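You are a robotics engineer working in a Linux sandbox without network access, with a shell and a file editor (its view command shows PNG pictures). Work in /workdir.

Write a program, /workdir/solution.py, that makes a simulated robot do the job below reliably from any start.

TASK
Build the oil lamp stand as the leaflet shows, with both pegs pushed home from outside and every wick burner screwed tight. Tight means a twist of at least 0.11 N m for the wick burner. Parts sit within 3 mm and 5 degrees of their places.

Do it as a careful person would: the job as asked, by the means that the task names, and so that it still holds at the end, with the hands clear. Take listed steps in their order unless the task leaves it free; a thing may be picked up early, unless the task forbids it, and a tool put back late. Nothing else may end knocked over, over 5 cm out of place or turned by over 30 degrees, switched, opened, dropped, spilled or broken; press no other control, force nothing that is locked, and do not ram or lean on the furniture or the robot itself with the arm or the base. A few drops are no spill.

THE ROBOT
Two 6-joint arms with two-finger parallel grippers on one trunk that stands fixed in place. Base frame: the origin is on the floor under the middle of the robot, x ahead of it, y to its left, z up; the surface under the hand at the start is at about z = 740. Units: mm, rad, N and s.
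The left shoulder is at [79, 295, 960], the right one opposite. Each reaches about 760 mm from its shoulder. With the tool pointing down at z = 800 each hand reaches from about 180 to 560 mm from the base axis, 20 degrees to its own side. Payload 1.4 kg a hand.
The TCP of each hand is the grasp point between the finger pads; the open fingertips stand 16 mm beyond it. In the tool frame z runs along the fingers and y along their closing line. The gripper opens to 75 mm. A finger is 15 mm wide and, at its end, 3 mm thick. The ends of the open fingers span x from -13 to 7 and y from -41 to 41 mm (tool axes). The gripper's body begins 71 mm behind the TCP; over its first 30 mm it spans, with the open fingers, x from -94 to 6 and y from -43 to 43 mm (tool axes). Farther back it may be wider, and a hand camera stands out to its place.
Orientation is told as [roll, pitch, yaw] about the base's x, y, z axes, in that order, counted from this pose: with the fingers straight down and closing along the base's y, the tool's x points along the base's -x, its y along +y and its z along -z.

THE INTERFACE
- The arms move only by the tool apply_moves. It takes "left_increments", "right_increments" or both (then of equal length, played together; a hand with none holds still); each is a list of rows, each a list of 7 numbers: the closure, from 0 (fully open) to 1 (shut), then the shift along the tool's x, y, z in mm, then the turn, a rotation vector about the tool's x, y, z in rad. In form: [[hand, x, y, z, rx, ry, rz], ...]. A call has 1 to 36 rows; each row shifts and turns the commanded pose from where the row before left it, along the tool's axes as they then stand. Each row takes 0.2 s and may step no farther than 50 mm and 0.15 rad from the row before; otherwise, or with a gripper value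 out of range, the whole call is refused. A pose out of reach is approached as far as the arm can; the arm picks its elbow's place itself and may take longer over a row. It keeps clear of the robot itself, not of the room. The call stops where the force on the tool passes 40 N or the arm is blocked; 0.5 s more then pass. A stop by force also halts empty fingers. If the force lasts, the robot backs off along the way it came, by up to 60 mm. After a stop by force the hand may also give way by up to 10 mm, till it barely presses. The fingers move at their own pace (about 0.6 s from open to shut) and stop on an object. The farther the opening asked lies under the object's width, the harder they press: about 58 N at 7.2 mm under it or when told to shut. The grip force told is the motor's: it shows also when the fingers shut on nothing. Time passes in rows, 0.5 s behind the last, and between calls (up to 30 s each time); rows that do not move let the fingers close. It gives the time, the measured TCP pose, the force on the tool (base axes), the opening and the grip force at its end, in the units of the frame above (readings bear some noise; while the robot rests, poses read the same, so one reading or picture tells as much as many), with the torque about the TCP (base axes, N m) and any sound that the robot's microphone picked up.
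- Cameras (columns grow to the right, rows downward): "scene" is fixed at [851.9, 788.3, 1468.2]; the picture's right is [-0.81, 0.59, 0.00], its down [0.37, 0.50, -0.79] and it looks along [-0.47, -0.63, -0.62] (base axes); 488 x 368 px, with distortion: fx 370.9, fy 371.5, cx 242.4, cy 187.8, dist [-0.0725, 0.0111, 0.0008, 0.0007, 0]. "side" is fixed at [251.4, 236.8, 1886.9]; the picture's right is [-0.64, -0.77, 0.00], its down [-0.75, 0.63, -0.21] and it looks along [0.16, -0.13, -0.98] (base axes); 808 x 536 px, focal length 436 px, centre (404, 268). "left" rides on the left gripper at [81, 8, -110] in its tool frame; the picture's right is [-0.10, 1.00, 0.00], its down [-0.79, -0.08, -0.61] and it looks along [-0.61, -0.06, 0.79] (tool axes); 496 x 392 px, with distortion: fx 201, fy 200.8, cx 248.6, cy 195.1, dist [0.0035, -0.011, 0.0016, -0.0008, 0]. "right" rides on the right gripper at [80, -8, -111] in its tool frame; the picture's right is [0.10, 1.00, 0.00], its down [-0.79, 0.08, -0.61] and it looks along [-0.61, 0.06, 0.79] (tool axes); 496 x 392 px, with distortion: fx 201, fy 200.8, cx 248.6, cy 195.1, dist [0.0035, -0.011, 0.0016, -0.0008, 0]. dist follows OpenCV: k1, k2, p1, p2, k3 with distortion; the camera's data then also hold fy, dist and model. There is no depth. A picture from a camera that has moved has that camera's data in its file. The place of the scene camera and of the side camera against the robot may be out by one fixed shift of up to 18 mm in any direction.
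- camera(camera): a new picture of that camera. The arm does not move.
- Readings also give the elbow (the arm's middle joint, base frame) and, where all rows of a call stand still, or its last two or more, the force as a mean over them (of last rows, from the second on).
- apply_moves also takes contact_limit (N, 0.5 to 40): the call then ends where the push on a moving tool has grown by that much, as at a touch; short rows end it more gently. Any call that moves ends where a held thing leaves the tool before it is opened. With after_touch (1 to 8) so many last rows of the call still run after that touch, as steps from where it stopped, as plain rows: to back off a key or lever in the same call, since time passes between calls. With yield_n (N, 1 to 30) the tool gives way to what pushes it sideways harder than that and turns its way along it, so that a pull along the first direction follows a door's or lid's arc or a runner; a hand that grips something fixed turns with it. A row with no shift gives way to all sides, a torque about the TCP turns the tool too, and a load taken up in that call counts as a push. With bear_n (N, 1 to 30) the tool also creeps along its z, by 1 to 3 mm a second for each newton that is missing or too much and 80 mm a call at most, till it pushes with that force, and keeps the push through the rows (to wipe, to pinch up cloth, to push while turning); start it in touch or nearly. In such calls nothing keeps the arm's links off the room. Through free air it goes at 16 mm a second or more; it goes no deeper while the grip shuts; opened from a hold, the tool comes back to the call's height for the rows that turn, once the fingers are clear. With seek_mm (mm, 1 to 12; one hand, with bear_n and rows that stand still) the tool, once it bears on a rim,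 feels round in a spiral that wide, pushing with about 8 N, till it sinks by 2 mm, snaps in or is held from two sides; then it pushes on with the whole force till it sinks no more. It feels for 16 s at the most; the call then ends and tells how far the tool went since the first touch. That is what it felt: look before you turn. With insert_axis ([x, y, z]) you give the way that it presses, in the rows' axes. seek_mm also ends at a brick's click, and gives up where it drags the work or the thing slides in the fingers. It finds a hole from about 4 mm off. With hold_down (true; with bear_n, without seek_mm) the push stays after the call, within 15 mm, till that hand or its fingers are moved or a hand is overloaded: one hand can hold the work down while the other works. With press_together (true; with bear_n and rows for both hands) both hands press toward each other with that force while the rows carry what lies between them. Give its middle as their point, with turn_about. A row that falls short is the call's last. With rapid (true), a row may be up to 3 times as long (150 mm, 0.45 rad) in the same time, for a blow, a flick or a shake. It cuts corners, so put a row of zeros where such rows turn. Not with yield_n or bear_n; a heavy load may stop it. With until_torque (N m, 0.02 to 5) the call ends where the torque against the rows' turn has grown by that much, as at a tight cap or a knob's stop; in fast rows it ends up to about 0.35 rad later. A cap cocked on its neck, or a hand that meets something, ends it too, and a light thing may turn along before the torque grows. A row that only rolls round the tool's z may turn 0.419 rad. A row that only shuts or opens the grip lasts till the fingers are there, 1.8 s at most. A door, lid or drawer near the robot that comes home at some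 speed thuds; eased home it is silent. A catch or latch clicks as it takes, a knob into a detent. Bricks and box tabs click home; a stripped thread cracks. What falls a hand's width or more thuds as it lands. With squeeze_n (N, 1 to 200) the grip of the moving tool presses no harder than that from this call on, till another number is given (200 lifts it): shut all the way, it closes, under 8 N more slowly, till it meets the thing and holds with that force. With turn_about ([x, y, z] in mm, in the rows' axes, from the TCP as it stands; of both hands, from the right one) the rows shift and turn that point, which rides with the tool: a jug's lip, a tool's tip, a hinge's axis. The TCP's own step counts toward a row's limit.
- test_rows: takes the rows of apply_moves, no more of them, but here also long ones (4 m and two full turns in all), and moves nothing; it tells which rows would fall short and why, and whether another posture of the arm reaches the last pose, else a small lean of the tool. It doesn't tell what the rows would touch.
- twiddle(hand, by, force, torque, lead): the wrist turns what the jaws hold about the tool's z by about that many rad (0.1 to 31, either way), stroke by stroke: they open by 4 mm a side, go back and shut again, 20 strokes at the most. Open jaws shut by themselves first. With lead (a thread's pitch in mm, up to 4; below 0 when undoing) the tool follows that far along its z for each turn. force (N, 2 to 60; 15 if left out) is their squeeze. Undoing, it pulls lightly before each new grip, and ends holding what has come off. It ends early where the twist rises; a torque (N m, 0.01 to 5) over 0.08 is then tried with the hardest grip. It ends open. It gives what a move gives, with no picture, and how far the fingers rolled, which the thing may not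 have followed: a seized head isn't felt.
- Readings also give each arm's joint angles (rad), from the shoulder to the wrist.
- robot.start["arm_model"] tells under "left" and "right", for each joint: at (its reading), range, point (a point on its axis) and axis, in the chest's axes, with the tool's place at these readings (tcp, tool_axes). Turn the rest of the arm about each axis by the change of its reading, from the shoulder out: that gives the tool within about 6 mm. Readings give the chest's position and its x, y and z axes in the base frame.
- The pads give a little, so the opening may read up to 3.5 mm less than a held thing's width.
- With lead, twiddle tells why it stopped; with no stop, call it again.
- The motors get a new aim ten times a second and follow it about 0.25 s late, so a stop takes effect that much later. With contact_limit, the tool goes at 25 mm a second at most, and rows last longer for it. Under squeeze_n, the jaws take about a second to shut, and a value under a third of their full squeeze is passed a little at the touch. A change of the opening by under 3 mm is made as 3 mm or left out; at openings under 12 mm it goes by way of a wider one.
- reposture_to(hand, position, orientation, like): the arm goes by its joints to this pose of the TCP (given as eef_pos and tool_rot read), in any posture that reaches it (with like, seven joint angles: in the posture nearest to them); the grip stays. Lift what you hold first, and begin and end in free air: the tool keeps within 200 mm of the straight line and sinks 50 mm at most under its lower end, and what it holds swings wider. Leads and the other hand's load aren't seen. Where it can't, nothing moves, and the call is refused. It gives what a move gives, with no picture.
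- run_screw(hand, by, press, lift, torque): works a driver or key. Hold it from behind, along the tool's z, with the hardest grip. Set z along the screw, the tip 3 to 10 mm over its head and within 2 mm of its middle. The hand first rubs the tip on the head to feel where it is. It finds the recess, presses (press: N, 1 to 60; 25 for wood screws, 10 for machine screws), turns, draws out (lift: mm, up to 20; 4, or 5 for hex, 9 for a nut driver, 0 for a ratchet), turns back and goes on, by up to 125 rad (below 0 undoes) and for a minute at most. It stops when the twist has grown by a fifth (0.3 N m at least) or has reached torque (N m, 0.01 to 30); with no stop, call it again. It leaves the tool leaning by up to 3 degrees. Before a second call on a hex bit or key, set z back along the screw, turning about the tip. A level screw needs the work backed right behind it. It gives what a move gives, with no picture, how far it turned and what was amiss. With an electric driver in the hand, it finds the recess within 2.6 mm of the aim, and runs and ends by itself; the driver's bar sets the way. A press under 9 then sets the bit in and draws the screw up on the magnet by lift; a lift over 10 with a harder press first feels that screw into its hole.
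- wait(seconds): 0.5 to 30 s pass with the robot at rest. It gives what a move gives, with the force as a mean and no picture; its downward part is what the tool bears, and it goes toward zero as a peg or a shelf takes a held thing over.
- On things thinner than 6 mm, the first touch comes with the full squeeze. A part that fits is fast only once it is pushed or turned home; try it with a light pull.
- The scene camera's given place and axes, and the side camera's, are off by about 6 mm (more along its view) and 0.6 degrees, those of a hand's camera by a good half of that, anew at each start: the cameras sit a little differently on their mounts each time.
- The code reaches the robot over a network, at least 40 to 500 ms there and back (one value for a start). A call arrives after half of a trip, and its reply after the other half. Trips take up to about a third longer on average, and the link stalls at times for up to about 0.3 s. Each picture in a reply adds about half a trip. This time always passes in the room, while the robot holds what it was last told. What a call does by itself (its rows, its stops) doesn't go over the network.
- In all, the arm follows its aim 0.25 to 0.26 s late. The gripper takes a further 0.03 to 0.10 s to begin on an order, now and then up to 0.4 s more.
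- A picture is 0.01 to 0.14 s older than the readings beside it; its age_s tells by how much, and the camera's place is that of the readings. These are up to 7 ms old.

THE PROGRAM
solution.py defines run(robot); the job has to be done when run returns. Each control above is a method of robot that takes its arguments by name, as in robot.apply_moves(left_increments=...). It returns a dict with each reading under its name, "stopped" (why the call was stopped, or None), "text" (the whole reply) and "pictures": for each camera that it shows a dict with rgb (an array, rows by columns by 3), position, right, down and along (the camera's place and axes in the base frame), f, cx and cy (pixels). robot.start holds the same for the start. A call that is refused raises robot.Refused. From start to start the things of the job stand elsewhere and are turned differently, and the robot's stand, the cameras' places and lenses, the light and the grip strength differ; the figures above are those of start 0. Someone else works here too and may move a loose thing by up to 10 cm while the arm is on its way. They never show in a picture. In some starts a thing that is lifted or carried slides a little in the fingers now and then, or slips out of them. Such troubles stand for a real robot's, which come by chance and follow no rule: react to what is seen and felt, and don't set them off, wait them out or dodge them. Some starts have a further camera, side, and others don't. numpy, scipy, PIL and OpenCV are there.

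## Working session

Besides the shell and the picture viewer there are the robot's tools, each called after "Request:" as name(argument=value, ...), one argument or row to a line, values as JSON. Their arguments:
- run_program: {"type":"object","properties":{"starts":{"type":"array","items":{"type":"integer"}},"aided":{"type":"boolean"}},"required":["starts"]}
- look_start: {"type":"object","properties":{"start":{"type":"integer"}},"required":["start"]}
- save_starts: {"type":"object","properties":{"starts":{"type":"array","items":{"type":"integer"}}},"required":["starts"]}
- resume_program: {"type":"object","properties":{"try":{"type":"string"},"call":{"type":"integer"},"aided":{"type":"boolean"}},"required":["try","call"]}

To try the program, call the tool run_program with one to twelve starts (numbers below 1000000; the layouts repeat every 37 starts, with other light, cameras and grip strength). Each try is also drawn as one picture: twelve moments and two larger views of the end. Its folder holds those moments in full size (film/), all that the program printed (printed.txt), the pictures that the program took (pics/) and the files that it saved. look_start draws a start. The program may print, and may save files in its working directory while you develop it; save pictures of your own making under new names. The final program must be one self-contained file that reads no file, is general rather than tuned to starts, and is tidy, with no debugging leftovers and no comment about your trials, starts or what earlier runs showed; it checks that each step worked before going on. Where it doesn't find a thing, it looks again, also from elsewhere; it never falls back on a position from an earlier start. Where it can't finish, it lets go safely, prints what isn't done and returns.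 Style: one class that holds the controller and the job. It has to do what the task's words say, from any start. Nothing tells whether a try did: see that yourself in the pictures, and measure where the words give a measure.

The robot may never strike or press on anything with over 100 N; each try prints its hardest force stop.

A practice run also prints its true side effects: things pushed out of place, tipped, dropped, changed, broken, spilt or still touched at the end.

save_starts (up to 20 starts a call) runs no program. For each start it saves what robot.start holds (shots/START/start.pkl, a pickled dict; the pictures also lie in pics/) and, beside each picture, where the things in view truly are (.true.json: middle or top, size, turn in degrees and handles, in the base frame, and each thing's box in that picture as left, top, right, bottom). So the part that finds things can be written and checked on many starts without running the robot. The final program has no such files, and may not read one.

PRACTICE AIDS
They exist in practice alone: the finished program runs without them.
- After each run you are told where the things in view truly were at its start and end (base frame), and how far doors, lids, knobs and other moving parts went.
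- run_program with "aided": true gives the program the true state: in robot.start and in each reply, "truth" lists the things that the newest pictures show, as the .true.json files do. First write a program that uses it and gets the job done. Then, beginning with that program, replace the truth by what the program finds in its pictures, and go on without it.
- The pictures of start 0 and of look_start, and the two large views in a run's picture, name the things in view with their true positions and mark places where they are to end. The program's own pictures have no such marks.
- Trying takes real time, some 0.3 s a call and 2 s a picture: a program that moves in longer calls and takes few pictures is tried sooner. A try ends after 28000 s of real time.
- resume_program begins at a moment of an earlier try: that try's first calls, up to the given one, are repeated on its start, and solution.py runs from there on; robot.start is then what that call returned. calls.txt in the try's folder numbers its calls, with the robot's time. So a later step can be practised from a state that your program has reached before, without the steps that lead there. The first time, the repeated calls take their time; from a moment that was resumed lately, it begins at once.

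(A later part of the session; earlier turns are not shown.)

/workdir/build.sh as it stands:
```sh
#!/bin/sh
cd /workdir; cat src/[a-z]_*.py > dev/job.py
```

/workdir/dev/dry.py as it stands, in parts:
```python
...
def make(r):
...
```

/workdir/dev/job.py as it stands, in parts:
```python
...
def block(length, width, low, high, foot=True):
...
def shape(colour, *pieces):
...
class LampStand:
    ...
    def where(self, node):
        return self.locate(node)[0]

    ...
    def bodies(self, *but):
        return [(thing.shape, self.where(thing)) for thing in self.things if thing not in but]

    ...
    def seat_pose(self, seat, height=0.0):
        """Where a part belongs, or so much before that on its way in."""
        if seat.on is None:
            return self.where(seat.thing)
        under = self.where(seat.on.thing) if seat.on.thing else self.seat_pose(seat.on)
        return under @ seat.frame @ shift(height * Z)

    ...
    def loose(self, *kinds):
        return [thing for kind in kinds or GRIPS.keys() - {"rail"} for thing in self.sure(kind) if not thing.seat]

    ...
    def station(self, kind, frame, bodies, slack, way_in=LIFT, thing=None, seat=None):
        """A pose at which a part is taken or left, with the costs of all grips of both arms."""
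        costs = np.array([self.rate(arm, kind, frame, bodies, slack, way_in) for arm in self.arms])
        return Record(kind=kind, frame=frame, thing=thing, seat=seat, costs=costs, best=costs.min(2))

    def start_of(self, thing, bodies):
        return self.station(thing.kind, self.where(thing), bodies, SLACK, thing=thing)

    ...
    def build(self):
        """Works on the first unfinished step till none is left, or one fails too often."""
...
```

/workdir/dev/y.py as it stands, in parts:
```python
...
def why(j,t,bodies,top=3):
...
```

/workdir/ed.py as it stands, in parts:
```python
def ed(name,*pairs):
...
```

```bash
cd /workdir && cat src/e_grip.py
```

```text
    # ------------------------------------------------------------ finding the parts

    def survey(self):
        """Looks over the whole table, and maps the parts and whatever else stands there."""
        tours = []
        for arm in self.arms:
            self.calibrate_camera(self.view(arm, self.robot.start["pictures"][arm.name]))
        for arm in self.arms:
            tours.append([])
            for x, y, heading, tilt in LOOKOUTS:
                with contextlib.suppress(Setback):
                    self.travel(arm, aimed([x, y * arm.side, 972], heading * arm.side, tilt))
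                tours[-1].append((arm, self.picture(arm), self.reading))
        views = self.map_out(tours)
        views += map(self.outline, self.hunt())
        for view in views:
            view.frame = self.frames(view.arm, view.joints)[1] @ view.arm.camera.frame
        top, heights = carve(views, self.bodies() + TRUNK)
        self.table_top = ndimage.distance_transform_edt(np.pad(top, 1))[1:-1, 1:-1] * CELL
        self.note_clutter(heights)

    def outline(self, view):
        """Keeps no more of a view than where it shows the bare table."""
        view.cloth, view.joints = np.uint8(likeness(view, "cloth") > 0.5), view.arm.joints
        grey = view.image.mean(2)
        view.bright = np.uint8(grey > 0.7 * np.median(np.append(grey[view.cloth > 0], 80)))
        view.image = view.light = view.chroma = view.maps = None
        return view

    def map_out(self, tours):
        """Works through each arm's pictures twice, in one order after another till all agree."""
        blank, latest = self.state(), self.reading
        for attempt in range(12):
            del self.things[:], self.nodes[len(blank[1]):]
            first = 2 * (attempt // 2) % len(tours[0])
            shots = [shot for tour in tours[::(-1) ** attempt] for shot in tour[first:] + tour[:first]]
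            for _ in range(2):
                self.restore(blank)
                together = np.reshape([lever(thing.frame[:3, 3] - 400 * X) for thing in self.things], (-1, 6))
                apart = np.kron(np.eye(len(self.things)), spread([3, 3, 0.1], [0.002, 0.002, 0.03]))
                self.covariance = block_diag(
                    self.covariance, apart + together @ spread([6, 6, 0], [0, 0, 0.02]) @ together.T)
                views = []
                for arm, picture, reading in shots:
                    self.take(reading)
                    views.append(self.outline(self.look(arm, picture)))
            found, amiss = np.sum([(view.found, view.amiss) for view in views], 0)
            self.note_map(attempt, found, amiss)
            if amiss < found * (0.15 + 0.03 * attempt) and self.sure("base") and self.sure("rail"):
                break
        self.take(latest)
        return views

    def note_map(self, *values):
        pass

    def go_and_see(self, arms, point, nearest, taste):
        """Takes one of some arms to where it sees a point; a function rates the line of sight."""
        options, count = [], 400
        floor = TABLE + max([SHAPES[kind].skin[:, 2].max() for kind in self.missing()], default=0) + 30
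        for arm in arms:
            other = self.other(arm)
            screens = solids_of(self.bodies(other.load) + TRUNK + self.limbs(other, 0) * bool(other.load))
            swing = np.arctan2(*(point - shoulder(arm.side))[1::-1])
            tools = aimed(point, swing + self.random.uniform(-1.2, 1.2, count), self.random.uniform(0, 0.8, count))
            ranges = self.random.uniform(nearest, 450, count)
            rays = unit(self.random.uniform([-0.55, -0.6, 1], [0.2, 0.6, 1], (count, 3)))
            tools = tools @ shift(-ranges[:, None] * rays - arm.mount[:3, 3])
            joints = self.reach(arm, tools, spare=0.08)
            able = np.flatnonzero(np.isfinite(joints[:, 0]) & (tools[:, 2, 3] > floor))
            for index in able[self.clearance(arm, joints[able], OPENING, self.obstacles(arm)) > 35]:
                eye = apply(tools[index], arm.mount[None, :3, 3])[0]
                sight = unit(eye - point)
                cost = (ranges[index] + self.random.uniform(0, 120) + taste(sight) + 40 * arm.parked
                        + 300 * hidden((point + 45 * sight)[None], eye, screens)[0]
                        + 300 * (np.linalg.norm(eye - self.where(arm.camera)[:3, 3]) < 90))
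                options.append((cost, arm, tools[index]))
        for _, arm, tool in sorted(options, key=lambda each: each[0])[:3]:
            with contextlib.suppress(Setback):
                self.travel(arm, tool, OPENING, alone=len(arms) > 1)
                return arm
        return None

    def peek(self, point, nearest=170, taste=lambda sight: 0):
        """Looks at a point from one of the places that a hand can get to."""
        arm = self.go_and_see(self.arms, point, nearest, taste)
        return arm and self.look(arm)

    def hunt(self):
        """Takes more views, of the likeliest places first, while parts are missing."""
        for attempt in range(12):
            if not self.missing():
                self.losses = []
                return
            places = [self.where(thing)[:3, 3] for thing in self.things if not thing.trusted]
            if places and attempt % 4 < 3:
                place = self.random.choice(places)
            elif self.losses and attempt % 3 < 2:
                place = self.random.choice(self.losses) + self.random.normal(0, 12 * attempt, 3)
            elif self.hints:
                place = self.hints.pop()
            else:
                place = self.random.choice(CELLS[self.table_top > 30, 0])
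            view = self.peek(np.r_[place[:2], TABLE + 20], nearest=250)
            if view:
                yield view

    # ------------------------------------------------------------ choosing moves

    def seats(self):
        return [seat for step in self.steps for seat in step]

    def seat_pose(self, seat, height=0.0):
        """Where a part belongs, or so much before that on its way in."""
        if seat.on is None:
            return self.where(seat.thing)
        under = self.where(seat.on.thing) if seat.on.thing else self.seat_pose(seat.on)
        return under @ seat.frame @ shift(height * Z)

    def planned(self, steps):
        return [(SHAPES[seat.kind], self.seat_pose(seat)) for step in steps for seat in step if not seat.thing]

    def loose(self, *kinds):
        return [thing for kind in kinds or GRIPS.keys() - {"rail"} for thing in self.sure(kind) if not thing.seat]

    def strain(self, joints):
        """A cost for postures near the ends of the joints' travel."""
        spare = np.minimum(joints - LOWEST, HIGHEST - joints).min(-1)
        return 0.12 / spare + 2 * ramp(joints[..., 2], 1.0, 0.4) ** 2 + 0.3 * joints[..., 5] ** 2

    def rate(self, arm, kind, frame, bodies, slack, way_in=LIFT):
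        """The cost of each grip, under each symmetry, on a part at a pose among other bodies."""
        choices = GRIPS[kind]
        tools = frame @ SYMMETRIES[kind] @ np.array([grip.frame for grip in choices])[:, None]
        widths = np.array([grip.width for grip in choices])[:, None]
        costs = np.full(tools.shape[:2], np.inf)
        joints = self.reach(arm, np.stack([tools, tools @ shift(-18 * Z), tools @ shift(-STANDOFF * Z),
                                           shift(way_in) @ tools]))
        able = np.isfinite(joints[..., 0]).all(0) & (tools[..., 2, 2] < 0.1)
        others = solids_of(bodies + TRUNK)
        for width in np.unique(widths[able.any(1)]):
            chosen, wide = able & (widths == width), min(width + 2 * slack, OPENING)
            room = np.full(chosen.shape, 99.0)
            for stage, gap in ((0, wide), (0, width), (1, wide), (2, wide), (3, width)):
                room[chosen] = np.minimum(room[chosen], self.clearance(arm, joints[stage][chosen], gap, others))
                chosen &= room > 1.5
            costs[chosen] = 4 / room[chosen] + self.strain(joints[0][chosen])
        lean = np.arctan2(-tools[..., 2, 0], -tools[..., 2, 2])
        eyes = apply(tools @ shift(-STANDOFF * Z), arm.mount[None, :3, 3]).reshape(-1, 3)
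        costs += 2.5 * hidden(eyes, frame[:3, 3] + way_in, solids_of([SHELF])).reshape(costs.shape)
        for tool in self.mishaps:
            costs += 5 * (np.linalg.norm((tools - tool) * [80, 80, 80, 1], axis=(-2, -1)) < 70)
        return (costs + 2 * (lean - 0.2) ** 2 + 3 * tools[..., 2, 1] ** 2
                + np.array([grip.cost for grip in choices])[:, None])

    def station(self, kind, frame, bodies, slack, way_in=LIFT, thing=None, seat=None):
        """A pose at which a part is taken or left, with the costs of all grips of both arms."""
        costs = np.array([self.rate(arm, kind, frame, bodies, slack, way_in) for arm in self.arms])
        return Record(kind=kind, frame=frame, thing=thing, seat=seat, costs=costs, best=costs.min(2))

    def start_of(self, thing, bodies):
        return self.station(thing.kind, self.where(thing), bodies, SLACK, thing=thing)

    def stops_for(self, thing):
        """Free places on the table where a part can be left, in the rests that may help."""
        bodies = self.bodies(thing) + self.planned(self.steps)
        grid = np.mgrid[250:500:15, -540:541:15, TABLE + 15:TABLE + 16].reshape(3, -1).T
        solids = solids_of(bodies + TRUNK)
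        room = np.min([distance(grid, solids), sample(self.clutter, grid), sample(self.table_top, grid) + 10], 0)
        awkward = np.linalg.norm(np.abs(grid[:, :2]) - [350, 170], axis=1) / 8
        families = RESTS[thing.kind][thing.kind == "peg":1 if self.upright(thing) and thing.kind != "peg" else None]
        stops = []
        for _ in range(8):
            best = np.argmax(np.minimum(room, 110) - awkward)
            for frame in shift(grid[best] - 15 * Z) @ np.concatenate([family[::2] for family in families]):
                skin = apply(frame, thing.shape.skin)
                if min(distance(skin, solids).min(), sample(self.clutter, skin).min(),
                       sample(self.table_top, skin).min() - 10) > 12:
                    stops.append(self.station(thing.kind, frame, bodies, SLACK))
                    stops[-1].best += (110 - min(room[best], 110)) / 30
            room = np.minimum(room, np.linalg.norm(grid - grid[best], axis=1) - 60)
        return stops

    def find_way(self, things, seats, ignored=()):
        """The moves of the cheapest way from a part to a seat or, with no seats, aside."""
        def link(one, two):
            return (one.best + two.best).min() if one.kind == two.kind else np.inf

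        starts = [self.start_of(thing, self.bodies(thing, *ignored)) for thing in things]
        ends = [self.station(seat.kind, self.seat_pose(seat, seat.short),
                             self.bodies(*ignored, *(thing for thing in things if thing.parent)), 5,
                             (seat.rim + 8) * self.seat_pose(seat)[:3, 2], seat=seat) for seat in seats]
        direct = np.array([[link(start, end) for end in ends] for start in starts])
        pairs = sorted(zip(*linear_sum_assignment(np.minimum(direct, 25))), key=lambda pair: direct[pair])
        if pairs and direct[pairs[0]] < 14:
            return [self.move_between(starts[pairs[0][0]], ends[pairs[0][1]])]
        for start in sorted(starts, key=lambda each: each.best.min()):
            if np.isinf(start.best.min()):
                break
            stops = self.stops_for(start.thing)
            nodes = [start, *stops, *ends]
            graph = np.array([[np.inf if one.seat else link(one, two) + 6 for two in nodes] for one in nodes])
            costs, before = csgraph.dijkstra(graph, indices=0, return_predecessors=True)
            costs[:len(nodes) - len(ends) if ends else 1] = np.inf
            if np.isfinite(costs.min()):
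                way = [costs.argmin()]
                while way[0]:
                    way.insert(0, before[way[0]])
                return [self.move_between(nodes[one], nodes[two]) for one, two in zip(way, way[1:])]
        return []

    def move_between(self, start, end):
        arm, index = np.unravel_index((start.best + end.best).argmin(), start.best.shape)
        taken, left = (SYMMETRIES[start.kind][each.costs[arm, index].argmin()] for each in (start, end))
        grip = GRIPS[start.kind][index]
        return Record(arm=self.arms[arm], thing=start.thing, end=end, width=grip.width,
                      turn=taken @ inverse(left), grip=left @ grip.frame,
                      tools=np.array([start.frame @ taken, end.frame @ left]) @ grip.frame)

    def in_the_way(self, things, arm, tools, gap):
        """Those of some things that the arm would touch with its tool at these poses."""
        centres, radii = self.balls(arm, self.reach(arm, tools, spare=0.0), gap)
        return [thing for thing in things if np.nanmin(distance(
            centres.reshape(-1, 3), solids_of([(thing.shape, self.where(thing))])).reshape(-1, len(radii)) - radii) < 2]

    def next_move(self, things, seats):
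        """A move that brings one of these parts on, if need be by clearing a neighbour away."""
        if moves := self.find_way(things, seats):
            return moves[0]
        movable = [thing for thing in self.loose() if thing not in things
                   and np.isfinite(self.start_of(thing, self.bodies(thing)).best.min())]
        blocking = []
        for move in self.find_way(things, seats, movable):
            tools = [move.tools @ shift(-back * Z) for back in (0, 18, STANDOFF)] + [shift(LIFT) @ move.tools]
            blocking += self.in_the_way(movable, move.arm, np.concatenate(tools), move.width + 2 * SLACK + 2)
        if not blocking:
            raise Setback("no grip reaches the %s" % things[0].kind)
        return self.clearing(blocking[:1])

    def clearing(self, things):
        if moves := self.find_way(things, []):
            return moves[0]
        raise Setback("there is no room to work")

    # ------------------------------------------------------------ taking and carrying

    def sight(self, arm, thing, doubt):
        """Takes a picture in which a thing has to be found, if need be a little out of place."""
        view = self.look(arm)
        return thing in self.things and (self.found(thing) or self.measure(view, thing, doubt))

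    def in_tool_axes(self, arm, covariance, thing):
        """A covariance about the point of pinch in the tool's axes, as one of a thing's pose."""
        tool = self.where(arm.tool)
        change = lever(self.where(thing)[:3, 3] - apply(tool, PINCH[None])[0]) @ twice(tool[:3, :3])
        return change @ covariance @ change.T

    def approach(self, arm, thing, grip, gap, alone=True):
        """Brings the open fingers round a part, and makes sure on the way that it is still there."""
        def at(back):
            return self.where(thing) @ grip @ shift(-back * Z)

        def check(needed):
            if not self.sight(arm, thing, self.sliding(thing, 5, 0.1)) and needed:
                thing.trusted = not thing.seen or thing.seen.count < 25
            if (thing not in self.sure(thing.kind)
                    or (np.abs(difference(at(0), planned)) > [12] * 3 + [0.25] * 3).any()):
                raise Setback("the %s is not where it was" % thing.kind)

        planned = at(0)
        far = self.reach(arm, between(at(STANDOFF), at(120)))
        if np.isfinite(far).all() and self.clearance(arm, far, gap, self.obstacles(arm)).min() > 5:
            self.travel(arm, at(120), gap, alone)
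            check(needed=False)
            self.glide(arm, at(STANDOFF), pace=25)
        else:
            self.travel(arm, at(STANDOFF), gap, alone)
        check(needed=True)
        self.settle(arm, at(STANDOFF), 4, shift(PINCH), tries=1)
        self.glide(arm, at(12))
        check(needed=False)
        self.settle(arm, at(0), 1.5, shift(PINCH), tries=3)
        if np.linalg.norm(self.miss(arm, at(0), shift(PINCH))[:3]) > 5:
            raise Setback("the hand does not get to the %s" % thing.kind)

    def shut_on(self, arms, thing, widths):
        self.fingers(arms, 0, squeeze_n=SQUEEZE[thing.kind])
        if not all(-5 < self.gap(arm) - width < 3 for arm, width in zip(arms, widths)):
            self.loosen(thing, self.sliding(thing, 4, 0.1))
            raise Setback("the fingers missed the %s" % thing.kind)

    def pick(self, move):
        arm, thing = move.arm, move.thing
        thing.frame = thing.frame @ move.turn
        self.approach(arm, thing, move.grip, min(move.width + 2 * SLACK, OPENING))
        self.shut_on([arm], thing, [move.width])
        arm.origin, arm.width = self.where(thing), self.gap(arm)
        self.hold(arm, thing, move.grip)
        self.look(arm)
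        self.glide(arm, shift(LIFT) @ self.where(arm.tool))
        self.check_load(arm)

    def hold(self, arm, thing, grip):
        """Notes that the fingers have shut on a thing, and so have centred and squared it."""
        self.attach(thing, arm.tool)
        self.loosen(thing, self.in_tool_axes(arm, spread([0.7, 3, 0.3], [0.04, 0.006, 0.06]), thing))
        arm.load, arm.in_doubt = thing, False
        sight = unit(self.where(thing)[:3, 3] - self.where(arm.camera)[:3, 3])
        bias = spread(0.15, 0.006)
        bias[:3, :3] += 2.0 ** 2 * np.outer(sight, sight)
        self.assume(arm.image, thing, np.eye(4), bias)
        offset = difference(shift(PINCH), thing.frame @ grip @ shift(PINCH))
        slopes = np.zeros((6, len(self.covariance)))
        slopes[:, thing.at] = lever(PINCH - thing.frame[:3, 3])
        information = np.diag([0, 1 / 0.4 ** 2, 0, 1 / 0.01 ** 2, 0, 1 / 0.01 ** 2])
        self.update(slopes, information, information @ offset)

    def holds(self, arm):
        return self.gap(arm) > arm.width - 6

    def check_load(self, arm):
        """Looks how the carried thing now sits between the fingers, where it may have slid down."""
        thing = arm.load
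        if not self.holds(arm):
            raise Setback("the %s slipped out" % thing.kind)
        self.loosen(thing, self.in_tool_axes(arm, spread([0.3, 0.05, 0.3], [0.002, 0.004, 0.002]), thing))
        picture, slide = self.picture(arm), spread([0.5, 0.5, 5], 0)
        view = self.view(arm, picture)
        fast, slid = (self.match(view, thing, doubt) for doubt in (0, slide))
        if fast and slid and slid.good and slid.support > fast.support + 0.07 and slid.step[2] < -1:
            self.measure(view, thing, slide)
            arm.in_doubt = True
        self.look(arm, picture)
        arm.in_doubt |= self.amiss(thing)

    def witness(self, arm):
        """Has the other hand's camera see the carried thing from the side, where any slip shows."""
        thing, other, closing = arm.load, self.other(arm), self.where(arm.tool)[:3, 1]
        doubt = self.in_tool_axes(arm, spread([3, 0.3, 3], [0.01, 0.1, 0.01]), thing)
        arm.in_doubt, seen = False, False
        for scale in (1, 1, 9):
            if not self.go_and_see([other], self.where(thing)[:3, 3], 170, lambda sight: -400 * abs(sight @ closing)):
                break
            view, before = self.view(other, self.picture(other)), self.state()
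            self.loosen(thing, scale * doubt)
            self.track(view)
            if seen := self.found(thing) and thing.seen.support > 0.6:
                break
            self.restore(before)
        self.park(other)
        self.look(arm)
        if not seen and self.amiss(thing) and not self.sight(arm, thing, 4 * doubt):
            raise Setback("the %s is not seen in the hand" % thing.kind)

    def carrying(self, arm, frame):
        """The tool pose that brings the carried thing to a pose."""
        return frame @ inverse(arm.load.frame)

    def align(self, arm, target, tolerance, rounds):
        """Brings the carried thing to a pose that a function gives, by sight."""
        for _ in range(rounds):
            self.check_load(arm)
            if arm.in_doubt:
                self.witness(arm)
            if self.settle(arm, self.carrying(arm, target()), tolerance, arm.load.frame) == 0:
                return

    def release(self, arm, parent):
        """Lets go of the carried thing and draws the hand back; tells whether it is still seen."""
        thing, arm.load = arm.load, None
        self.attach(thing, parent)
        thing.votes = 0
        self.loosen(thing, spread(1, np.array([1, 1, thing.kind not in ROUND]) * 0.02))
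        self.fingers([arm], self.gap(arm) + 11)
        self.relax(arm)
        self.glide(arm, self.where(arm.tool) @ shift(-STANDOFF * Z))
        return self.sight(arm, thing, spread(3, 0.06))

    def set_down(self, arm, frame):
        """Leaves the carried part on the table."""
        thing = arm.load
        self.travel(arm, self.carrying(arm, shift(LIFT) @ frame))
        self.align(arm, lambda: shift(6 * Z) @ frame, 1.5, rounds=2)
        self.glide(arm, self.carrying(arm, shift(-2 * Z) @ frame), pace=5, learn=False)
        if not self.release(arm, None):
            thing.trusted = False
            raise Setback("the %s did not stay where it was left" % thing.kind)

    def put_back(self, arm):
        """Leaves the carried part where it came from or, if the hand cannot, at a free place."""
        thing = arm.load
        frames = [arm.origin] if apply(arm.origin, thing.shape.skin)[:, 2].min() < TABLE + 8 else []
        frames = np.reshape(frames + [stop.frame for stop in self.stops_for(thing)], (-1, 1, 4, 4))
        frames = (frames @ SYMMETRIES[thing.kind]).reshape(-1, 4, 4)
        tools = self.carrying(arm, frames)
        joints = self.reach(arm, np.stack([tools, shift(LIFT) @ tools, tools @ shift(-STANDOFF * Z)], 1))
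        for index in np.flatnonzero(np.isfinite(joints).all((1, 2))):
            if self.clearance(arm, joints[index], self.gap(arm) + 11, self.obstacles(arm)).min() > 1:
                return self.set_down(arm, frames[index])
        raise Setback("there is no place for the %s" % thing.kind)
```

```bash
cd /workdir && cat src/f_job.py
```

```text
    # ------------------------------------------------------------ putting parts into their seats

    def offset(self, thing, seat):
        """How a part is shifted and turned from its seat, in the seat's axes."""
        step = difference(inverse(self.seat_pose(seat)) @ self.where(thing), np.eye(4))
        if thing.kind in ROUND:
            step[3:] = np.cross(Z, (inverse(self.seat_pose(seat)) @ self.where(thing))[:3, 2])
        return step

    def in_place(self, thing, seat, short):
        """Whether a part is in its seat. There only the finial is still free to stand askew."""
        step = self.offset(thing, seat)
        step[2] -= np.clip(step[2], 0, short)
        return (np.hypot(*step[:2]) < 3 + seat.play and abs(step[2]) < 3.5
                and np.linalg.norm(step[3:]) < np.radians(3.5 if thing.kind == "finial" else 7))

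    def sink(self, arm, seat, height):
        """Moves the carried part along its way in. It is centred only where the seat does not guide it."""
        way = height * Z - self.offset(arm.load, seat)[:3] * [seat.play > 1, seat.play > 1, 1]
        self.glide(arm, shift(self.seat_pose(seat)[:3, :3] @ way) @ self.where(arm.tool), pace=6, learn=False)

    def feel_round(self, arm, seat, depth):
        """Slides the carried part over the rim of its seat in a spiral, till it drops in."""
        touch = self.offset(arm.load, seat)[2]
        for inner in (1.0, 2.5, 4.0):
            angles, radii = np.linspace(0, 6 * np.pi, 33), np.linspace(inner, inner + 1.5, 33)
            points = np.column_stack([radii * np.cos(angles), radii * np.sin(angles), np.full(33, touch - 3.5)])
            way = self.through(arm, self.carrying(arm, self.seat_pose(seat) @ shift(points)))
            self.send([(arm, self.with_lead(arm, way[1:]))])
            if self.offset(arm.load, seat)[2] < touch - min(depth, 2):
                return

    def check_stand(self, arm):
        """Makes sure that the stand was seen in the last view, or is in one more."""
        base, *parts = self.stand()
        if not any(map(self.found, [base, *parts])) and not self.sight(arm, base, self.sliding(base, 5, 0.02)):
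            self.loosen(base, self.sliding(base, 15, 0.05))
            base.trusted = bool(parts)
            raise Setback("the stand is not where it was")

    def enter(self, arm, seat):
        """Brings the carried part into the mouth of its seat, by sight and by touch."""
        thing, depth = arm.load, min((seat.rim - seat.short) / 2, 3) + 0.75 * seat.give
        for attempt in range(12):
            aside = shift(np.r_[self.random.normal(0, 0.3 * (attempt > 1) * np.sqrt(attempt), 2), 0])
            arm.in_doubt |= attempt % 3 == 2
            self.align(arm, lambda: self.seat_pose(seat, seat.rim + 4) @ aside, 0.8, rounds=3)
            self.check_stand(arm)
            tap = self.seat_pose(seat, seat.rim - 6 - seat.give) @ aside
            self.glide(arm, self.carrying(arm, tap), pace=5, learn=False)
            if attempt % 2 and seat.kind != "burner" and self.offset(thing, seat)[2] > seat.rim - depth:
                self.feel_round(arm, seat, depth)
            self.loosen(seat.on.thing, spread([0.3, 0.3, 0.05], 0.002))
            self.check_load(arm)
            if self.offset(thing, seat)[2] < seat.rim - depth and self.go_home(arm, seat):
                return
            self.sink(arm, seat, seat.rim + 4)
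        raise Setback("the %s does not find its seat" % seat.kind)

    def go_home(self, arm, seat):
        """Moves the carried part on into its seat; tells whether it got there."""
        for force in (0, 6) if seat.give else (0, 6, 11):
            if force:
                self.press([(arm, -force * self.seat_pose(seat)[:3, 2], self.where(arm.load)[:3, 3])])
            self.sink(arm, seat, seat.short - 3)
            left = self.offset(arm.load, seat)[2] - seat.short
            if left < 1.2 + seat.give / 2:
                return True
        return left < 2.5 + seat.give / 4

    def insert(self, arm, seat):
        thing = arm.load
        over = seat.rim + (34 if seat.kind == "chimney" else 18)
        for height in (over, over - 10):
            tool = self.carrying(arm, self.seat_pose(seat, height))
            if np.isfinite(self.reach(arm, tool)).all():
                break
        self.travel(arm, tool)
        self.enter(arm, seat)
        self.release(arm, seat.on.thing)
        self.confirm(thing, seat)

    def confirm(self, thing, seat):
        """Counts a part as seated if it is seen in its seat, which from then on holds it true."""
        short, supports = {"peg": 20, "burner": 7}.get(seat.kind, 0), []
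        for _ in range(3):
            if self.found(thing) and self.in_place(thing, seat, short):
                break
            self.loosen(thing, spread(1, 0.02))
            view = self.peek(self.where(thing)[:3, 3] + 20 * Z)
            if view and not self.found(thing):
                self.measure(view, thing, spread(3, 0.06))
            supports += [thing.seen.support] if thing.seen else []
        if max(supports, default=1) < 0.42:
            self.lose(thing)
            raise Setback("the %s did not stay in its seat" % thing.kind)
        if not self.in_place(thing, seat, short):
            raise Setback("the %s does not sit right" % thing.kind)
        seat.thing, thing.seat, seat.done = thing, seat, not short
        axes = twice(self.seat_pose(seat)[:3, :3])
        information = axes @ np.linalg.inv(spread(
            [seat.play, seat.play, 0.3 + 3 * short], [0.005 + short / 800] * 2 + [1])) @ axes.T
        self.update(self.relative(thing, seat.on.thing)[1], information,
                    -information @ axes @ self.offset(thing, seat))

    def carry_out(self, move):
        self.pick(move)
        if move.end.seat:
            self.insert(move.arm, move.end.seat)
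        else:
            self.set_down(move.arm, move.end.frame)

    # ------------------------------------------------------------ the rail, in both hands

    def rail_grips(self, rail, seat, bodies):
        """For each arm, a grip on its own end of the rail; None if there is no such pair."""
        options, pairs = [[], []], []
        for arm, holds in zip(self.arms, options):
            end = int(self.where(rail)[1, 0] * arm.side > 0)
            costs = (self.rate(arm, "rail", self.where(rail), bodies, 8)
                     + self.rate(arm, "rail", self.seat_pose(seat), bodies, 8, (seat.rim + 14) * Z))[:, end]
            for index in np.argsort(costs)[:min(np.isfinite(costs).sum(), 12)]:
                frame = SYMMETRIES["rail"][end] @ GRIPS["rail"][index].frame
                tools = self.where(rail) @ frame @ shift([[0, 0, 0], [0, 0, -STANDOFF]])
                centres, radii = self.balls(arm, self.reach(arm, tools), OPENING)
                holds.append(Record(arm=arm, frame=frame, width=GRIPS["rail"][index].width, cost=costs[index],
                                    centres=np.concatenate(centres), radii=np.tile(radii, 2)))
        for one, two in itertools.product(*options):
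            room = (np.linalg.norm(one.centres[:, None] - two.centres, axis=2) - one.radii[:, None] - two.radii).min()
            if room > 25:
                pairs.append((one.cost + two.cost + 60 / room, one, two))
        return min(pairs, key=lambda pair: pair[0])[1:] if pairs else None

    def pinches(self):
        return np.array([apply(self.where(arm.tool), PINCH[None])[0] for arm in self.arms])

    def move_rail(self, rail, *frames, pace=12.0):
        """Takes the rail through some poses with both hands, and looks where it got to."""
        start, before = self.where(rail), self.pinches()
        way = np.concatenate([between(*leg) for leg in zip((start, *frames), frames)])
        try:
            self.follow([(arm, self.through(arm, way @ inverse(start) @ self.where(arm.tool)))
                         for arm in self.arms], pace, learn=False)
        finally:
            after = self.pinches()
            turn = np.cross(unit(before[0] - before[1]), unit(after[0] - after[1]))
            rail.frame = shift(after.mean(0)) @ spin(turn) @ shift(-before.mean(0)) @ rail.frame
            size = min(0.3 + np.abs(after - before).max() / 30, 2.5)
            self.loosen(rail, spread(size, np.array([1, 4, 1]) * size / 200))
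        if not all(map(self.holds, self.arms)):
            raise Setback("the rail slipped out")
        if not any([self.sight(arm, rail, spread(4, 0.04)) for arm in self.arms]):
            raise Setback("the rail is not seen in the hands")

    def rail_ends(self, rail, seat):
        """How far the rail's two holes are from their places."""
        holes = np.array([-X, X]) * POST_AT
        return apply(inverse(self.seat_pose(seat)) @ self.where(rail), holes) - holes

    def thread_rail(self, rail, seat):
        """Brings the rail's holes over both tenons."""
        for attempt in range(8):
            aside = shift(np.r_[self.random.normal(0, 0.25 * np.sqrt(attempt), 2), 0])
            for _ in range(4):
                self.move_rail(rail, self.seat_pose(seat, seat.rim + 3) @ aside)
                if np.abs(self.rail_ends(rail, seat) - aside[:3, 3])[:, :2].max() < 0.7:
                    break
            self.move_rail(rail, self.seat_pose(seat, seat.rim - 6) @ aside, pace=5)
            if self.rail_ends(rail, seat)[:, 2].max() < seat.rim - 3:
                return
        raise Setback("the rail does not find the tenons")

    def let_rail_go(self):
        self.fingers(self.arms, min(max(arm.width for arm in self.arms) + 14, OPENING))
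        for arm in self.arms:
            self.relax(arm)
        for arm in self.arms:
            self.glide(arm, self.where(arm.tool) @ shift(-STANDOFF * Z))

    def fit_rail(self, rail, seat):
        if self.where(rail)[:3, 0] @ self.seat_pose(seat)[:3, 0] < 0:
            rail.frame = rail.frame @ SYMMETRIES["rail"][1]
        holds = (self.rail_grips(rail, seat, self.bodies(rail))
                 or self.rail_grips(rail, seat, self.bodies(rail, *self.loose())))
        if not holds:
            raise Setback("no grips reach the rail")
        origin, over = self.where(rail), self.seat_pose(seat, seat.rim + 14)
        raised = shift((over[2, 3] - origin[2, 3]) * Z) @ origin
        way = np.concatenate([[origin], between(origin, raised), between(raised, over), [self.seat_pose(seat)]])
        blocking = [thing for hold in holds for thing in self.in_the_way(self.loose(), hold.arm, np.concatenate(
            [way @ hold.frame, way[[0, -1]] @ hold.frame @ shift(-STANDOFF * Z)]), hold.width + 16)]
        blocking += [thing for thing in self.loose() if distance(
            apply(way[4:], rail.shape.skin).reshape(-1, 3), solids_of([(thing.shape, self.where(thing))])).min() < 8]
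        if blocking:
            self.carry_out(self.clearing(blocking[:1]))
            return
        for hold in holds:
            self.approach(hold.arm, rail, hold.frame, min(hold.width + 16, OPENING), alone=hold is holds[0])
        self.shut_on(self.arms, rail, [hold.width for hold in holds])
        for arm in self.arms:
            arm.width = self.gap(arm)
        origin = self.where(rail)
        try:
            self.move_rail(rail, shift(20 * Z) @ origin)
            self.move_rail(rail, raised, over, pace=20)
            self.thread_rail(rail, seat)
            for height in (20, 5, -3):
                self.move_rail(rail, self.seat_pose(seat, height), pace=8)
        except Setback:
            with contextlib.suppress(Setback):
                lifted = shift((over[2, 3] - self.where(rail)[2, 3]) * Z) @ self.where(rail)
                away = np.linalg.norm((self.where(rail) - origin)[:2, 3]) > 20
                self.move_rail(rail, *[lifted, raised] * int(away), origin)
            self.let_rail_go()
            self.lose(rail)
            raise
        self.attach(rail, seat.on.thing)
        self.loosen(rail, spread(1, 0.003))
        self.let_rail_go()
        for arm in self.arms:
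            self.sight(arm, rail, spread(3, 0.02))
        self.confirm(rail, seat)

    # ------------------------------------------------------------ pegs and burners

    def squeeze_pegs(self, pushers):
        """Pushes both pegs, harder as they stop short; tells how far they are left from home."""
        force, left = 4, 20.0
        for _ in range(12):
            before = self.pinches()
            self.press([(each.arm, -force * each.out, point + 4 * self.where(each.arm.tool)[:3, 2])
                        for each, point in zip(pushers, before)])
            closer = np.linalg.norm(before[0] - before[1]) - np.linalg.norm(np.subtract(*self.pinches()))
            felt = np.mean([self.miss(each.arm, self.seat_pose(each.seat) @ each.frame)[:3] @ -each.out
                            for each in pushers])
            if felt < -4:  # a fingertip has slid off
                break
            left, force = felt, force + 3 * (closer < 1.5)
            if force > min((7 if left < 1.5 else 13) + 4 * self.peg_pushes, 25):
                break
        return left

    def push_pegs(self, seats):
        """Pushes both pegs home at once, so that each hand holds the stand against the other."""
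        seats = sorted(seats, key=lambda seat: -self.seat_pose(seat)[1, 3])
        pushers = []
        for arm, seat in zip(self.arms, seats):
            out = self.seat_pose(seat)[:3, 2]
            costs = self.rate(arm, "push", self.seat_pose(seat), self.bodies(seat.thing), 1, 28 * out)
            if np.isinf(costs.min()):
                raise Setback("no fingertip reaches the end of a peg")
            index, turn = np.unravel_index(costs.argmin(), costs.shape)
            frame = SYMMETRIES["push"][turn] @ GRIPS["push"][index].frame
            self.travel(arm, self.where(seat.thing) @ shift(12 * Z) @ frame, 0, alone=not pushers)
            for away in (4, 0):
                self.look(arm)
                self.glide(arm, self.seat_pose(seat, self.offset(seat.thing, seat)[2] + away) @ frame, pace=6)
                self.settle(arm, self.seat_pose(seat, self.offset(seat.thing, seat)[2] + away) @ frame, 1.5, tries=2)
            pushers.append(Record(arm=arm, seat=seat, out=out, frame=frame))
        left = self.squeeze_pegs(pushers)
        self.loosen(self.steps[0][0].thing, spread([1, 3, 0], [0, 0, 0.005]))
        for each in pushers:
            peg = each.seat.thing
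            height = np.clip(left, 0, max(self.offset(peg, each.seat)[2], 0))
            self.assume(peg, peg.parent, each.seat.frame @ shift(height * Z), spread(0.4, 0.015))
            self.loosen(peg, np.pad(np.outer(each.out, each.out) * 3 ** 2, (0, 3)))
            self.relax(each.arm)
            self.glide(each.arm, shift(15 * each.out) @ self.where(each.arm.tool) @ shift(-25 * Z))
        for each in pushers:
            peg = each.seat.thing
            for _ in range(3):
                self.peek(self.where(peg)[:3, 3] + 40 * each.out, 140, lambda sight: 400 * abs(sight @ each.out))
                if self.found(peg):
                    break
            each.seat.done = self.offset(peg, each.seat)[2] < (3.5 if left < 1.5 else 1.5) + self.peg_pushes / 2
        self.peg_pushes += 1
        if not all(seat.done for seat in seats):
            raise Setback("a peg is not home yet")

    def screwing_grip(self, burner):
        """The arm, the grip and the two headings between which a burner is best turned."""
        options, frame = [], shift(self.seat_pose(burner.seat)[:3, 3])
        for arm in self.arms:
            costs = np.maximum(*(self.rate(arm, "burner", shift(height * Z) @ frame, self.bodies(burner), 6)
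                                 for height in (0, burner.seat.short)))
            for count in range(2, 10):
                spans = np.mean([np.roll(costs, -step, 1) for step in range(count + 1)], 0) + 24 / count
                index, first = np.unravel_index(spans.argmin(), spans.shape)
                options.append((spans.min(), arm, GRIPS["burner"][index], first * np.pi / 12, count * np.pi / 12))
        cost, arm, grip, low, span = min(options, key=lambda each: each[0])
        if np.isinf(cost):
            raise Setback("no grip can turn a burner")
        return arm, grip, low + span, low

    def stroke(self, arm, tools, force, point):
        """Turns the gripped burner while bearing down, which keeps its lamp still. Gives the twist."""
        tools = tools[np.r_[0, 0, 0, :len(tools), -1, -1, -1]]
        way = self.through(arm, tools)[1:]
        aims = self.with_lead(arm, way)
        for index, (joints, tool) in enumerate(zip(way, tools)):
            push = -force * min((index + 1) / 3, 1) * Z
            turns = jacobian(arm.side, self.true_joints(arm, joints))
            aims[index] += np.r_[push, np.cross(point - tool[:3, 3], push)] @ turns / STIFFNESS
        if reason := self.send([(arm, aims)]):
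            raise Setback(reason)
        arm.lag = way[-1] - arm.joints
        twist = self.reading[arm.name + "_ft_torque"][2]
        self.send([(arm, np.linspace(arm.aim, arm.joints + arm.lead.mean(0), 4)[1:])])
        return twist

    def screw(self, seat):
        burner, lamp = seat.thing, seat.on.thing
        arm, grip, high, low = self.screwing_grip(burner)

        def at(heading):
            centre = self.seat_pose(seat, self.offset(burner, seat)[2])[:3, 3]
            return shift(centre) @ spin(np.asarray(heading)[..., None] * Z) @ grip.frame

        self.travel(arm, at(high) @ shift(-STANDOFF * Z), grip.width + 12)
        self.sight(arm, burner, spread(2, 0.02))
        self.settle(arm, at(high) @ shift(-STANDOFF * Z), 3, tries=1)
        self.glide(arm, at(high))
        headings, turned, at_stop = np.linspace(high, low, int((high - low) / 0.11) + 2), 0.0, 0
        while turned < 45:
            self.sight(arm, burner, spread([0.5, 0.5, 2], 0.02))
            self.settle(arm, at(high), 1.0, shift(PINCH), tries=3)
            height = self.offset(burner, seat)[2]
            force = 11 if turned < 1.5 else 18 if height > 0.5 else min(22 + 4 * at_stop, 32)
            self.fingers([arm], 0, squeeze_n=50)
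            if not -5 < self.gap(arm) - grip.width < 3:
                raise Setback("the fingers missed a burner")
            twist = self.stroke(arm, at(headings), force, self.where(burner)[:3, 3])
            self.fingers([arm], grip.width + 12)
            turned, at_stop = turned + high - low, at_stop + (height <= 0.5)
            self.note_stroke(arm, height, force, twist)
            sunk = np.clip((high - low) * PITCH / (2 * np.pi), 0, max(height, 0))
            burner.frame = shift(-sunk * Z) @ burner.frame
            self.loosen(burner, spread([0.1, 0.1, 0.5], [0.003, 0.003, 0]))
            self.loosen(lamp, spread([0.4, 0.4, 0.05], [0.004, 0.004, 0]))
            if at_stop >= 2 and twist > 0.2:
                seat.done = True
                break
            self.follow([(arm, self.through(arm, at(headings[::-1])))], 30)
        self.glide(arm, self.where(arm.tool) @ shift(-STANDOFF * Z))
        if not seat.done:
            raise Setback("a burner does not get tight")

    def note_stroke(self, *values):
        pass

    # ------------------------------------------------------------ the job

    def rescue(self, step):
        """A move aside for a later part that the growing stand would shut in, if there is one."""
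        fixed = self.bodies(*self.loose(), *self.loose("rail"))
        for index in range(self.steps.index(step) + 1, len(self.steps)):
            for thing in self.loose(*{seat.kind for seat in self.steps[index]} - {"rail"} or ["post"]):
                if self.start_of(thing, fixed + self.planned(self.steps[:index + 1])).best.min() > 10:
                    with contextlib.suppress(Setback):
                        return self.next_move([thing], [])
        return None

    def advance(self, step):
        """Does the next thing that a step of the leaflet needs."""
        free = [seat for seat in step if not seat.thing]
        placed = [seat for seat in step if seat.thing and not seat.done]
        things = self.loose(*{seat.kind for seat in free})
        things = [thing for thing in things if thing.parent] or things  # one that sits badly goes first
        if placed and placed[0].kind == "burner":
            self.screw(placed[0])
        elif not free:
            self.push_pegs(step)
        elif not things:
            raise Setback("the %s is not found" % free[0].kind)
        elif free[0].kind == "base":
            free[0].thing, things[0].seat, free[0].done = things[0], free[0], True
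        elif len(free) == len(step) and (move := self.rescue(step)):
            self.carry_out(move)
        elif free[0].kind == "rail":
            self.fit_rail(things[0], free[0])
        else:
            self.carry_out(self.next_move(things, free))

    def let_go(self, arm):
        """Frees a hand after a setback; what it still holds goes back to where it came from."""
        if arm.load and not self.holds(arm):
            self.lose(arm.load)
            arm.load = None
        self.relax(arm)
        if arm.load:
            with contextlib.suppress(Setback):
                self.glide(arm, shift(25 * Z) @ self.where(arm.tool))
            self.put_back(arm)
        elif not arm.parked:
            if self.reading[arm.name + "_finger_force"] > 3:
                self.fingers([arm], self.gap(arm) + 12)
            with contextlib.suppress(Setback):
                self.glide(arm, self.where(arm.tool) @ shift(-STANDOFF * Z))

    def recover(self):
        if self.upset:
            self.mishaps += [self.where(arm.tool) for arm in self.arms if not arm.parked]
            for arm in self.arms:
                self.let_go(arm)
        self.upset = False
        for _ in self.hunt():
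            pass
        self.note_clutter(self.heights)

    def build(self):
        """Works on the first unfinished step till none is left, or one fails too often."""
        self.survey()
        setbacks = [0] * len(self.steps)
        for _ in range(150):
            undone = [index for index, step in enumerate(self.steps) if not all(seat.done for seat in step)]
            if not undone or setbacks[undone[0]] > 11:
                return
            try:
                if self.upset or self.missing():
                    self.recover()
                self.advance(next(step for step in self.steps if not all(seat.done for seat in step)))
            except (Setback, self.robot.Refused) as setback:
                print("Setback:", setback)
                setbacks[undone[0]] += 1
                self.upset = True

    def finish(self):
        """Leaves the hands empty and clear, and tells what is not done."""
        for arm in self.arms:
            with contextlib.suppress(Setback, self.robot.Refused):
                if self.upset:
                    self.let_go(arm)
                self.park(arm)
        undone = [seat.kind for seat in self.seats() if not seat.done]
        print("Not done: " + ", ".join(undone) if undone else "The lamp stand is built.")


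def run(robot):
    job = LampStand(robot)
    job.build()
    job.finish()
```

```bash
cd /workdir && cat ed.py && cat dev/dry.py | head -120 && python3 - <<'EOF'
from ed import ed
ed('a','SHELF = shape("black", block(340, 854, 790, 863)), np.eye(4)  # with the margin that the robot keeps','SHELF = shape("black", block(328, 854, 791, 860)), np.eye(4)')
EOF
./build.sh; (timeout 500 ./py dev/dry.py "[27,8,11]" & timeout 500 ./py dev/dry.py "[1,5,12]"; wait)
```

```text
def ed(name,*pairs):
    import glob
    p=glob.glob(f'/workdir/src/{name}*.py')[0];s=open(p).read()
    for a,b in zip(pairs[::2],pairs[1::2]):
        if isinstance(a,tuple): i=s.index(a[0]);k=s.index(a[1],i+1);s=s[:i]+b+s[k:]
        else:
            assert s.count(a)==1,(s.count(a),a);s=s.replace(a,b)
    open(p,'w').write(s)
from dbg import *
import os,traceback
class Refused(Exception): pass
class Dry(LampStand):
    def init(s,L):
        s.reading=dict(s.reading);s.out=[];s.worst=[];s.L=L;s.gaps={a.name:75. for a in s.arms};s.npic=0;s.nmove=0
        for a in s.arms: a.lead=a.lead*0
    def survey(s): pass
    def gap(s,a): return s.gaps[a.name]
    def relax(s,a): a.aim=a.joints
    def look(s,a,picture=None):
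        s.npic+=1
        for t in s.things: t.seen=Record(good=True,share=1,count=50,colour=1,support=1)
    def hunt(s): return []
    def with_lead(s,a,path): return np.array(path)
    def send(s,aims,**o):
        s.nmove+=1
        for a,p in aims: a.aim=a.joints=np.array(p[-1])
        return None
    def check_load(s,a): s.look(a)
    def follow(s,ways,pace,learn=True):
        for a,w in ways:
            if a.closure!=getattr(a,'c0',0): s.gaps[a.name]=75*(1-a.closure);a.c0=a.closure
        s.nmove+=1;who=[f.name for f in traceback.extract_stack()[:-1] if f.filename.endswith('job.py') and f.name not in('build','advance','carry_out')]
        for a,w in ways:
            P=np.concatenate([np.linspace(p,q,int(np.linalg.norm((p-q)*SWEEP)/6)+2) for p,q in zip(w,w[1:])])
            skip=[a.load]+[t for t in s.things if t is getattr(s,'gripped',None) or ('push_pegs' in who and t.kind=='peg')]
            o=s.other(a);c,r=s.balls(o,o.joints,s.gap(o));C,R=s.balls(a,P[::3] if len(ways)==1 else P[:1],s.gap(a))
            arms=(np.linalg.norm(C[:,R>10][:,:,None]-c[r>10],axis=-1)-R[R>10][:,None]-r[r>10]).min()
            room=s.clearance(a,P,s.gap(a),solids_of(s.bodies(*skip)+TRUNK)).min()
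            if room<0.5 or arms<10: s.worst.append(f'{">".join(who)}:{getattr(s,"now","")} {room:.1f}/{arms:.0f}')
        for a,w in ways: a.aim=a.joints=np.array(w[-1])
    def fingers(s,arms,gap,**o):
        for a in arms: s.gaps[a.name]=gap if gap else 30.;s.reading[a.name+'_finger_force']=0;a.closure=a.c0=1-gap/75+1e-6
        if gap: s.gripped=None
    def travel(s,a,tool,gap=None,alone=True):
        super().travel(a,tool,gap,alone)
    def shut_on(s,arms,t,widths):
        s.gripped=t
        for a,w in zip(arms,widths): s.gaps[a.name]=w;a.closure=a.c0=1.00001
    def press(s,p): pass
    def sink(s,a,seat,h): super().sink(a,seat,max(h,seat.short))
    def glide(s,a,tool,pace=12.,learn=True):
        if a.load and sys._getframe(1).f_code.co_name=='set_down': tool=shift(2*Z)@tool
        super().glide(a,tool,pace,learn)
    def move_rail(s,rail,*fr,pace=12.):
        if pace==8 and (inverse(s.seat_pose(s.steps[2][0]))@fr[0])[2,3]<0: fr=[shift(3*Z)@fr[0]]
        super().move_rail(rail,*fr,pace=pace)
    def stroke(s,a,tools,force,point):
        s.gripped=[t for t in s.things if t.kind=='burner' and np.linalg.norm(s.where(t)[:3,3]-point)<1][0]
        s.follow([(a,s.through(a,tools))],10);return .25
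    def note_stroke(s,*v): s.strokes+=1
    def screw(s,seat):
        s.strokes=0;s.now='screw';super().screw(seat);s.out.append(f's{s.strokes}')
    def push_pegs(s,seats):
        s.now='push'
        for q in seats: q.thing.frame=q.frame@shift(12*Z)
        p=s.press
        def press(x):
            for a,f,_ in x:
                q=max(seats,key=lambda q:s.seat_pose(q)[1,3]*a.side);h=s.offset(q.thing,q)[2];q.thing.frame=q.frame;s.glide(a,shift(unit(f)*h)@s.where(a.tool))
        s.press=press
        try: super().push_pegs(seats)
        finally: del s.press
    def carry_out(s,m):
        s.now=m.thing.kind;g=(s.where(m.thing)@m.turn@m.grip)
        s.out.append(f'{m.thing.kind[:2]}{m.arm.name[0].upper()}{"" if m.end.seat else "*"}');super().carry_out(m)
    def fit_rail(s,*a): s.now='rail';super().fit_rail(*a)
def make(r):
    j=Dry(Record(start=pickle.load(open(f'/workdir/shots/{r%37}/start.pkl','rb')),Refused=Refused));j.init(r)
    p=f'/workdir/v/lay{r%37}.pkl'
    if os.path.exists(p): j.table_top,h,T=pickle.load(open(p,'rb'))
    else:
        T=truth_of(r);B=T[0][1];G=CELLS[:,:,0];h=288.*((G[...,0]>B[0,3]+225)&(abs(G[...,1]-B[1,3]+20)<210))
        j.table_top=ndimage.distance_transform_edt(np.pad((G[...,0]>{394:140}.get(0,B[0,3]-290))&(abs(G[...,1])<600),1))[1:-1,1:-1]*CELL
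        if r%37==22: T=[(k,f) if k!='finial' else [q for q in pickle.load(open('/workdir/v/map59.pkl','rb'))[2] if q[0]=='finial'][0] for k,f in T]
        while sum(k=='burner' for k,f in T)<4:
            S=solids_of([(SHAPES[k],f) for k,f in T]);P=np.array([[x,y,750.] for x in range(300,460,20) for y in(-420,-380,-340,340,420,380)]);T.append(('burner',shift(P[distance(P,S).argmax()]-10*Z)))
    for k,f in T: j.new_thing(k,f,spread(.1,.001)).trusted=True
    j.note_clutter(h)
    for a in j.arms: a.joints=a.aim=j.reach(a,aimed([300,390*a.side,972],.1*a.side,.1))
    return j
if __name__=='__main__':
  import io,collections
  for r in eval(sys.argv[1]):
    j=make(r);t0=time.time();b=io.StringIO()
    try:
        with contextlib.redirect_stdout(b): j.build();j.finish()
    except Exception: traceback.print_exc()
    c=collections.Counter(b.getvalue().strip().split('\n'));W={}
    for w in j.worst: k,v=w.rsplit(' ',1);W[k]=min(W.get(k,v),v,key=lambda v:float(v.split('/')[0]))
    print(r,f'{time.time()-t0:.0f}s p{j.npic} m{j.nmove}',' '.join(j.out),'|',[(k[:70],n) for k,n in c.items() if 'built' not in k] or 'ok',W or '',flush=True)
1 34s p233 m315 poL poR peR peL* peL grL grR yeR yeL buL s10 buR s10 buL s10 buR s10 chR chR chL chL fiL | ok 
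27 42s p206 m287 poL poR peR peL yeR grR grL yeL buR s10 buL s10 buR s10 buL s10 chL chL chR | [('Setback: no grip reaches the chimney', 12), ('Not done: chimney, finial', 1)] 
5 44s p241 m327 poL poR peR* peR peL* peL grR grL yeR yeL buL s10 buL s10 buL s10 buL s10 chR chL chL chR fiR | ok 
8 57s p248 m335 poR poL peL* peL chR* fiR* peR yeL grR grL yeR buR s10 buR s10 buR s10 buL s10 chL chR chL chL fiR | ok 
12 47s p239 m319 poL poL peR* peR peL* peL grL yeR yeL grL buL s10 buR s10 buR s10 buL s10 chL chL chR chR fiR | ok 
11 38s p230 m312 poL poR peL peL* peL yeL grL yeR grL buL s10 buL s10 buR s10 buL s10 chR chL chL chR fiR | ok 
```

```bash
cd /workdir && cat > dev/y2.py <<'EOF'
from y import *
import io
j=make(int(sys.argv[1]))
with contextlib.redirect_stdout(io.StringIO()): j.build()
print(j.out)
for t in j.loose('chimney'):
    print('chimney',F(j.where(t)[:3,3]));why(j,t,j.bodies(t),3)
    st=j.start_of(t,j.bodies(t));print(np.round(st.best.min(1),1))
seats=[s for s in j.steps[6] if not s.thing]
for seat in seats:
    print('seat',F(j.seat_pose(seat)[:3,3]))
    e=j.station(seat.kind,j.seat_pose(seat,seat.short),j.bodies(),5,(seat.rim+8)*Z,seat=seat);print(np.round(e.best.min(1),1))
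print([(t.kind,F(j.where(t)[:3,3],0)) for t in j.things])
EOF
./py dev/y2.py 27; ls v/lay*.pkl; ls v/map*.pkl
```

```text
['poL', 'poR', 'peR', 'peL', 'yeR', 'grR', 'grL', 'yeL', 'buR', 's10', 'buL', 's10', 'buR', 's10', 'buL', 's10', 'chL', 'chL', 'chR']
chimney [780.6, 485.2, 740.0]
  left reach by stage [34 56 97 38] all 34
  right reach by stage [0 0 0 0] all 0
    ((-8, 'clutter', 0, 0, [749, 512, 800]), 'l', 38, [0.94, 0.08, -0.34], [-0.3, -0, -0.9], [-0.29, 1.48, 0.57, -0.13, 1.38, -0.07])
    ((-8, 'clutter', 0, 0, [749, 512, 791]), 'l', 38, [0.94, 0.08, -0.34], [-0.3, -0, -0.9], [-0.29, 1.51, 0.55, -0.14, 1.38, -0.07])
    ((-8, 'clutter', 0, 0, [748, 505, 814]), 'l', 38, [0.88, 0.32, -0.34], [-0.3, -0.1, -0.9], [-0.23, 1.46, 0.61, -0.16, 1.69, 0.04])
[inf inf]
seat [402.9, -95.3, 866.1]
[0.7 0.5]
[('post', [403.0, 131.0, 748.0]), ('base', [403.0, -47.0, 740.0]), ('rail', [403.0, -47.0, 818.0]), ('peg', [403.0, 111.0, 844.0]), ('peg', [403.0, -205.0, 845.0]), ('finial', [290.0, -271.0, 740.0]), ('burner', [403.0, 1.0, 866.0]), ('yellow', [403.0, 1.0, 824.0]), ('green', [403.0, 78.0, 824.0]), ('green', [403.0, -172.0, 824.0]), ('chimney', [403.0, 78.0, 866.0]), ('chimney', [403.0, 1.0, 866.0]), ('burner', [403.0, 78.0, 866.0]), ('burner', [403.0, -172.0, 867.0]), ('yellow', [403.0, -95.0, 824.0]), ('chimney', [403.0, -172.0, 866.0]), ('chimney', [781.0, 485.0, 740.0]), ('post', [403.0, -225.0, 748.0]), ('burner', [403.0, -95.0, 866.0])]
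v/lay1.pkl
v/lay11.pkl
v/lay14.pkl
v/lay15.pkl
v/lay18.pkl
v/lay2.pkl
v/lay22.pkl
v/lay26.pkl
v/lay27.pkl
v/lay28.pkl
v/lay33.pkl
v/lay36.pkl
v/lay6.pkl
v/lay7.pkl
v/map38.pkl
v/map44.pkl
v/map48.pkl
v/map51.pkl
v/map55.pkl
v/map59.pkl
v/map63.pkl
v/map65.pkl
v/map70.pkl
v/map73.pkl
```

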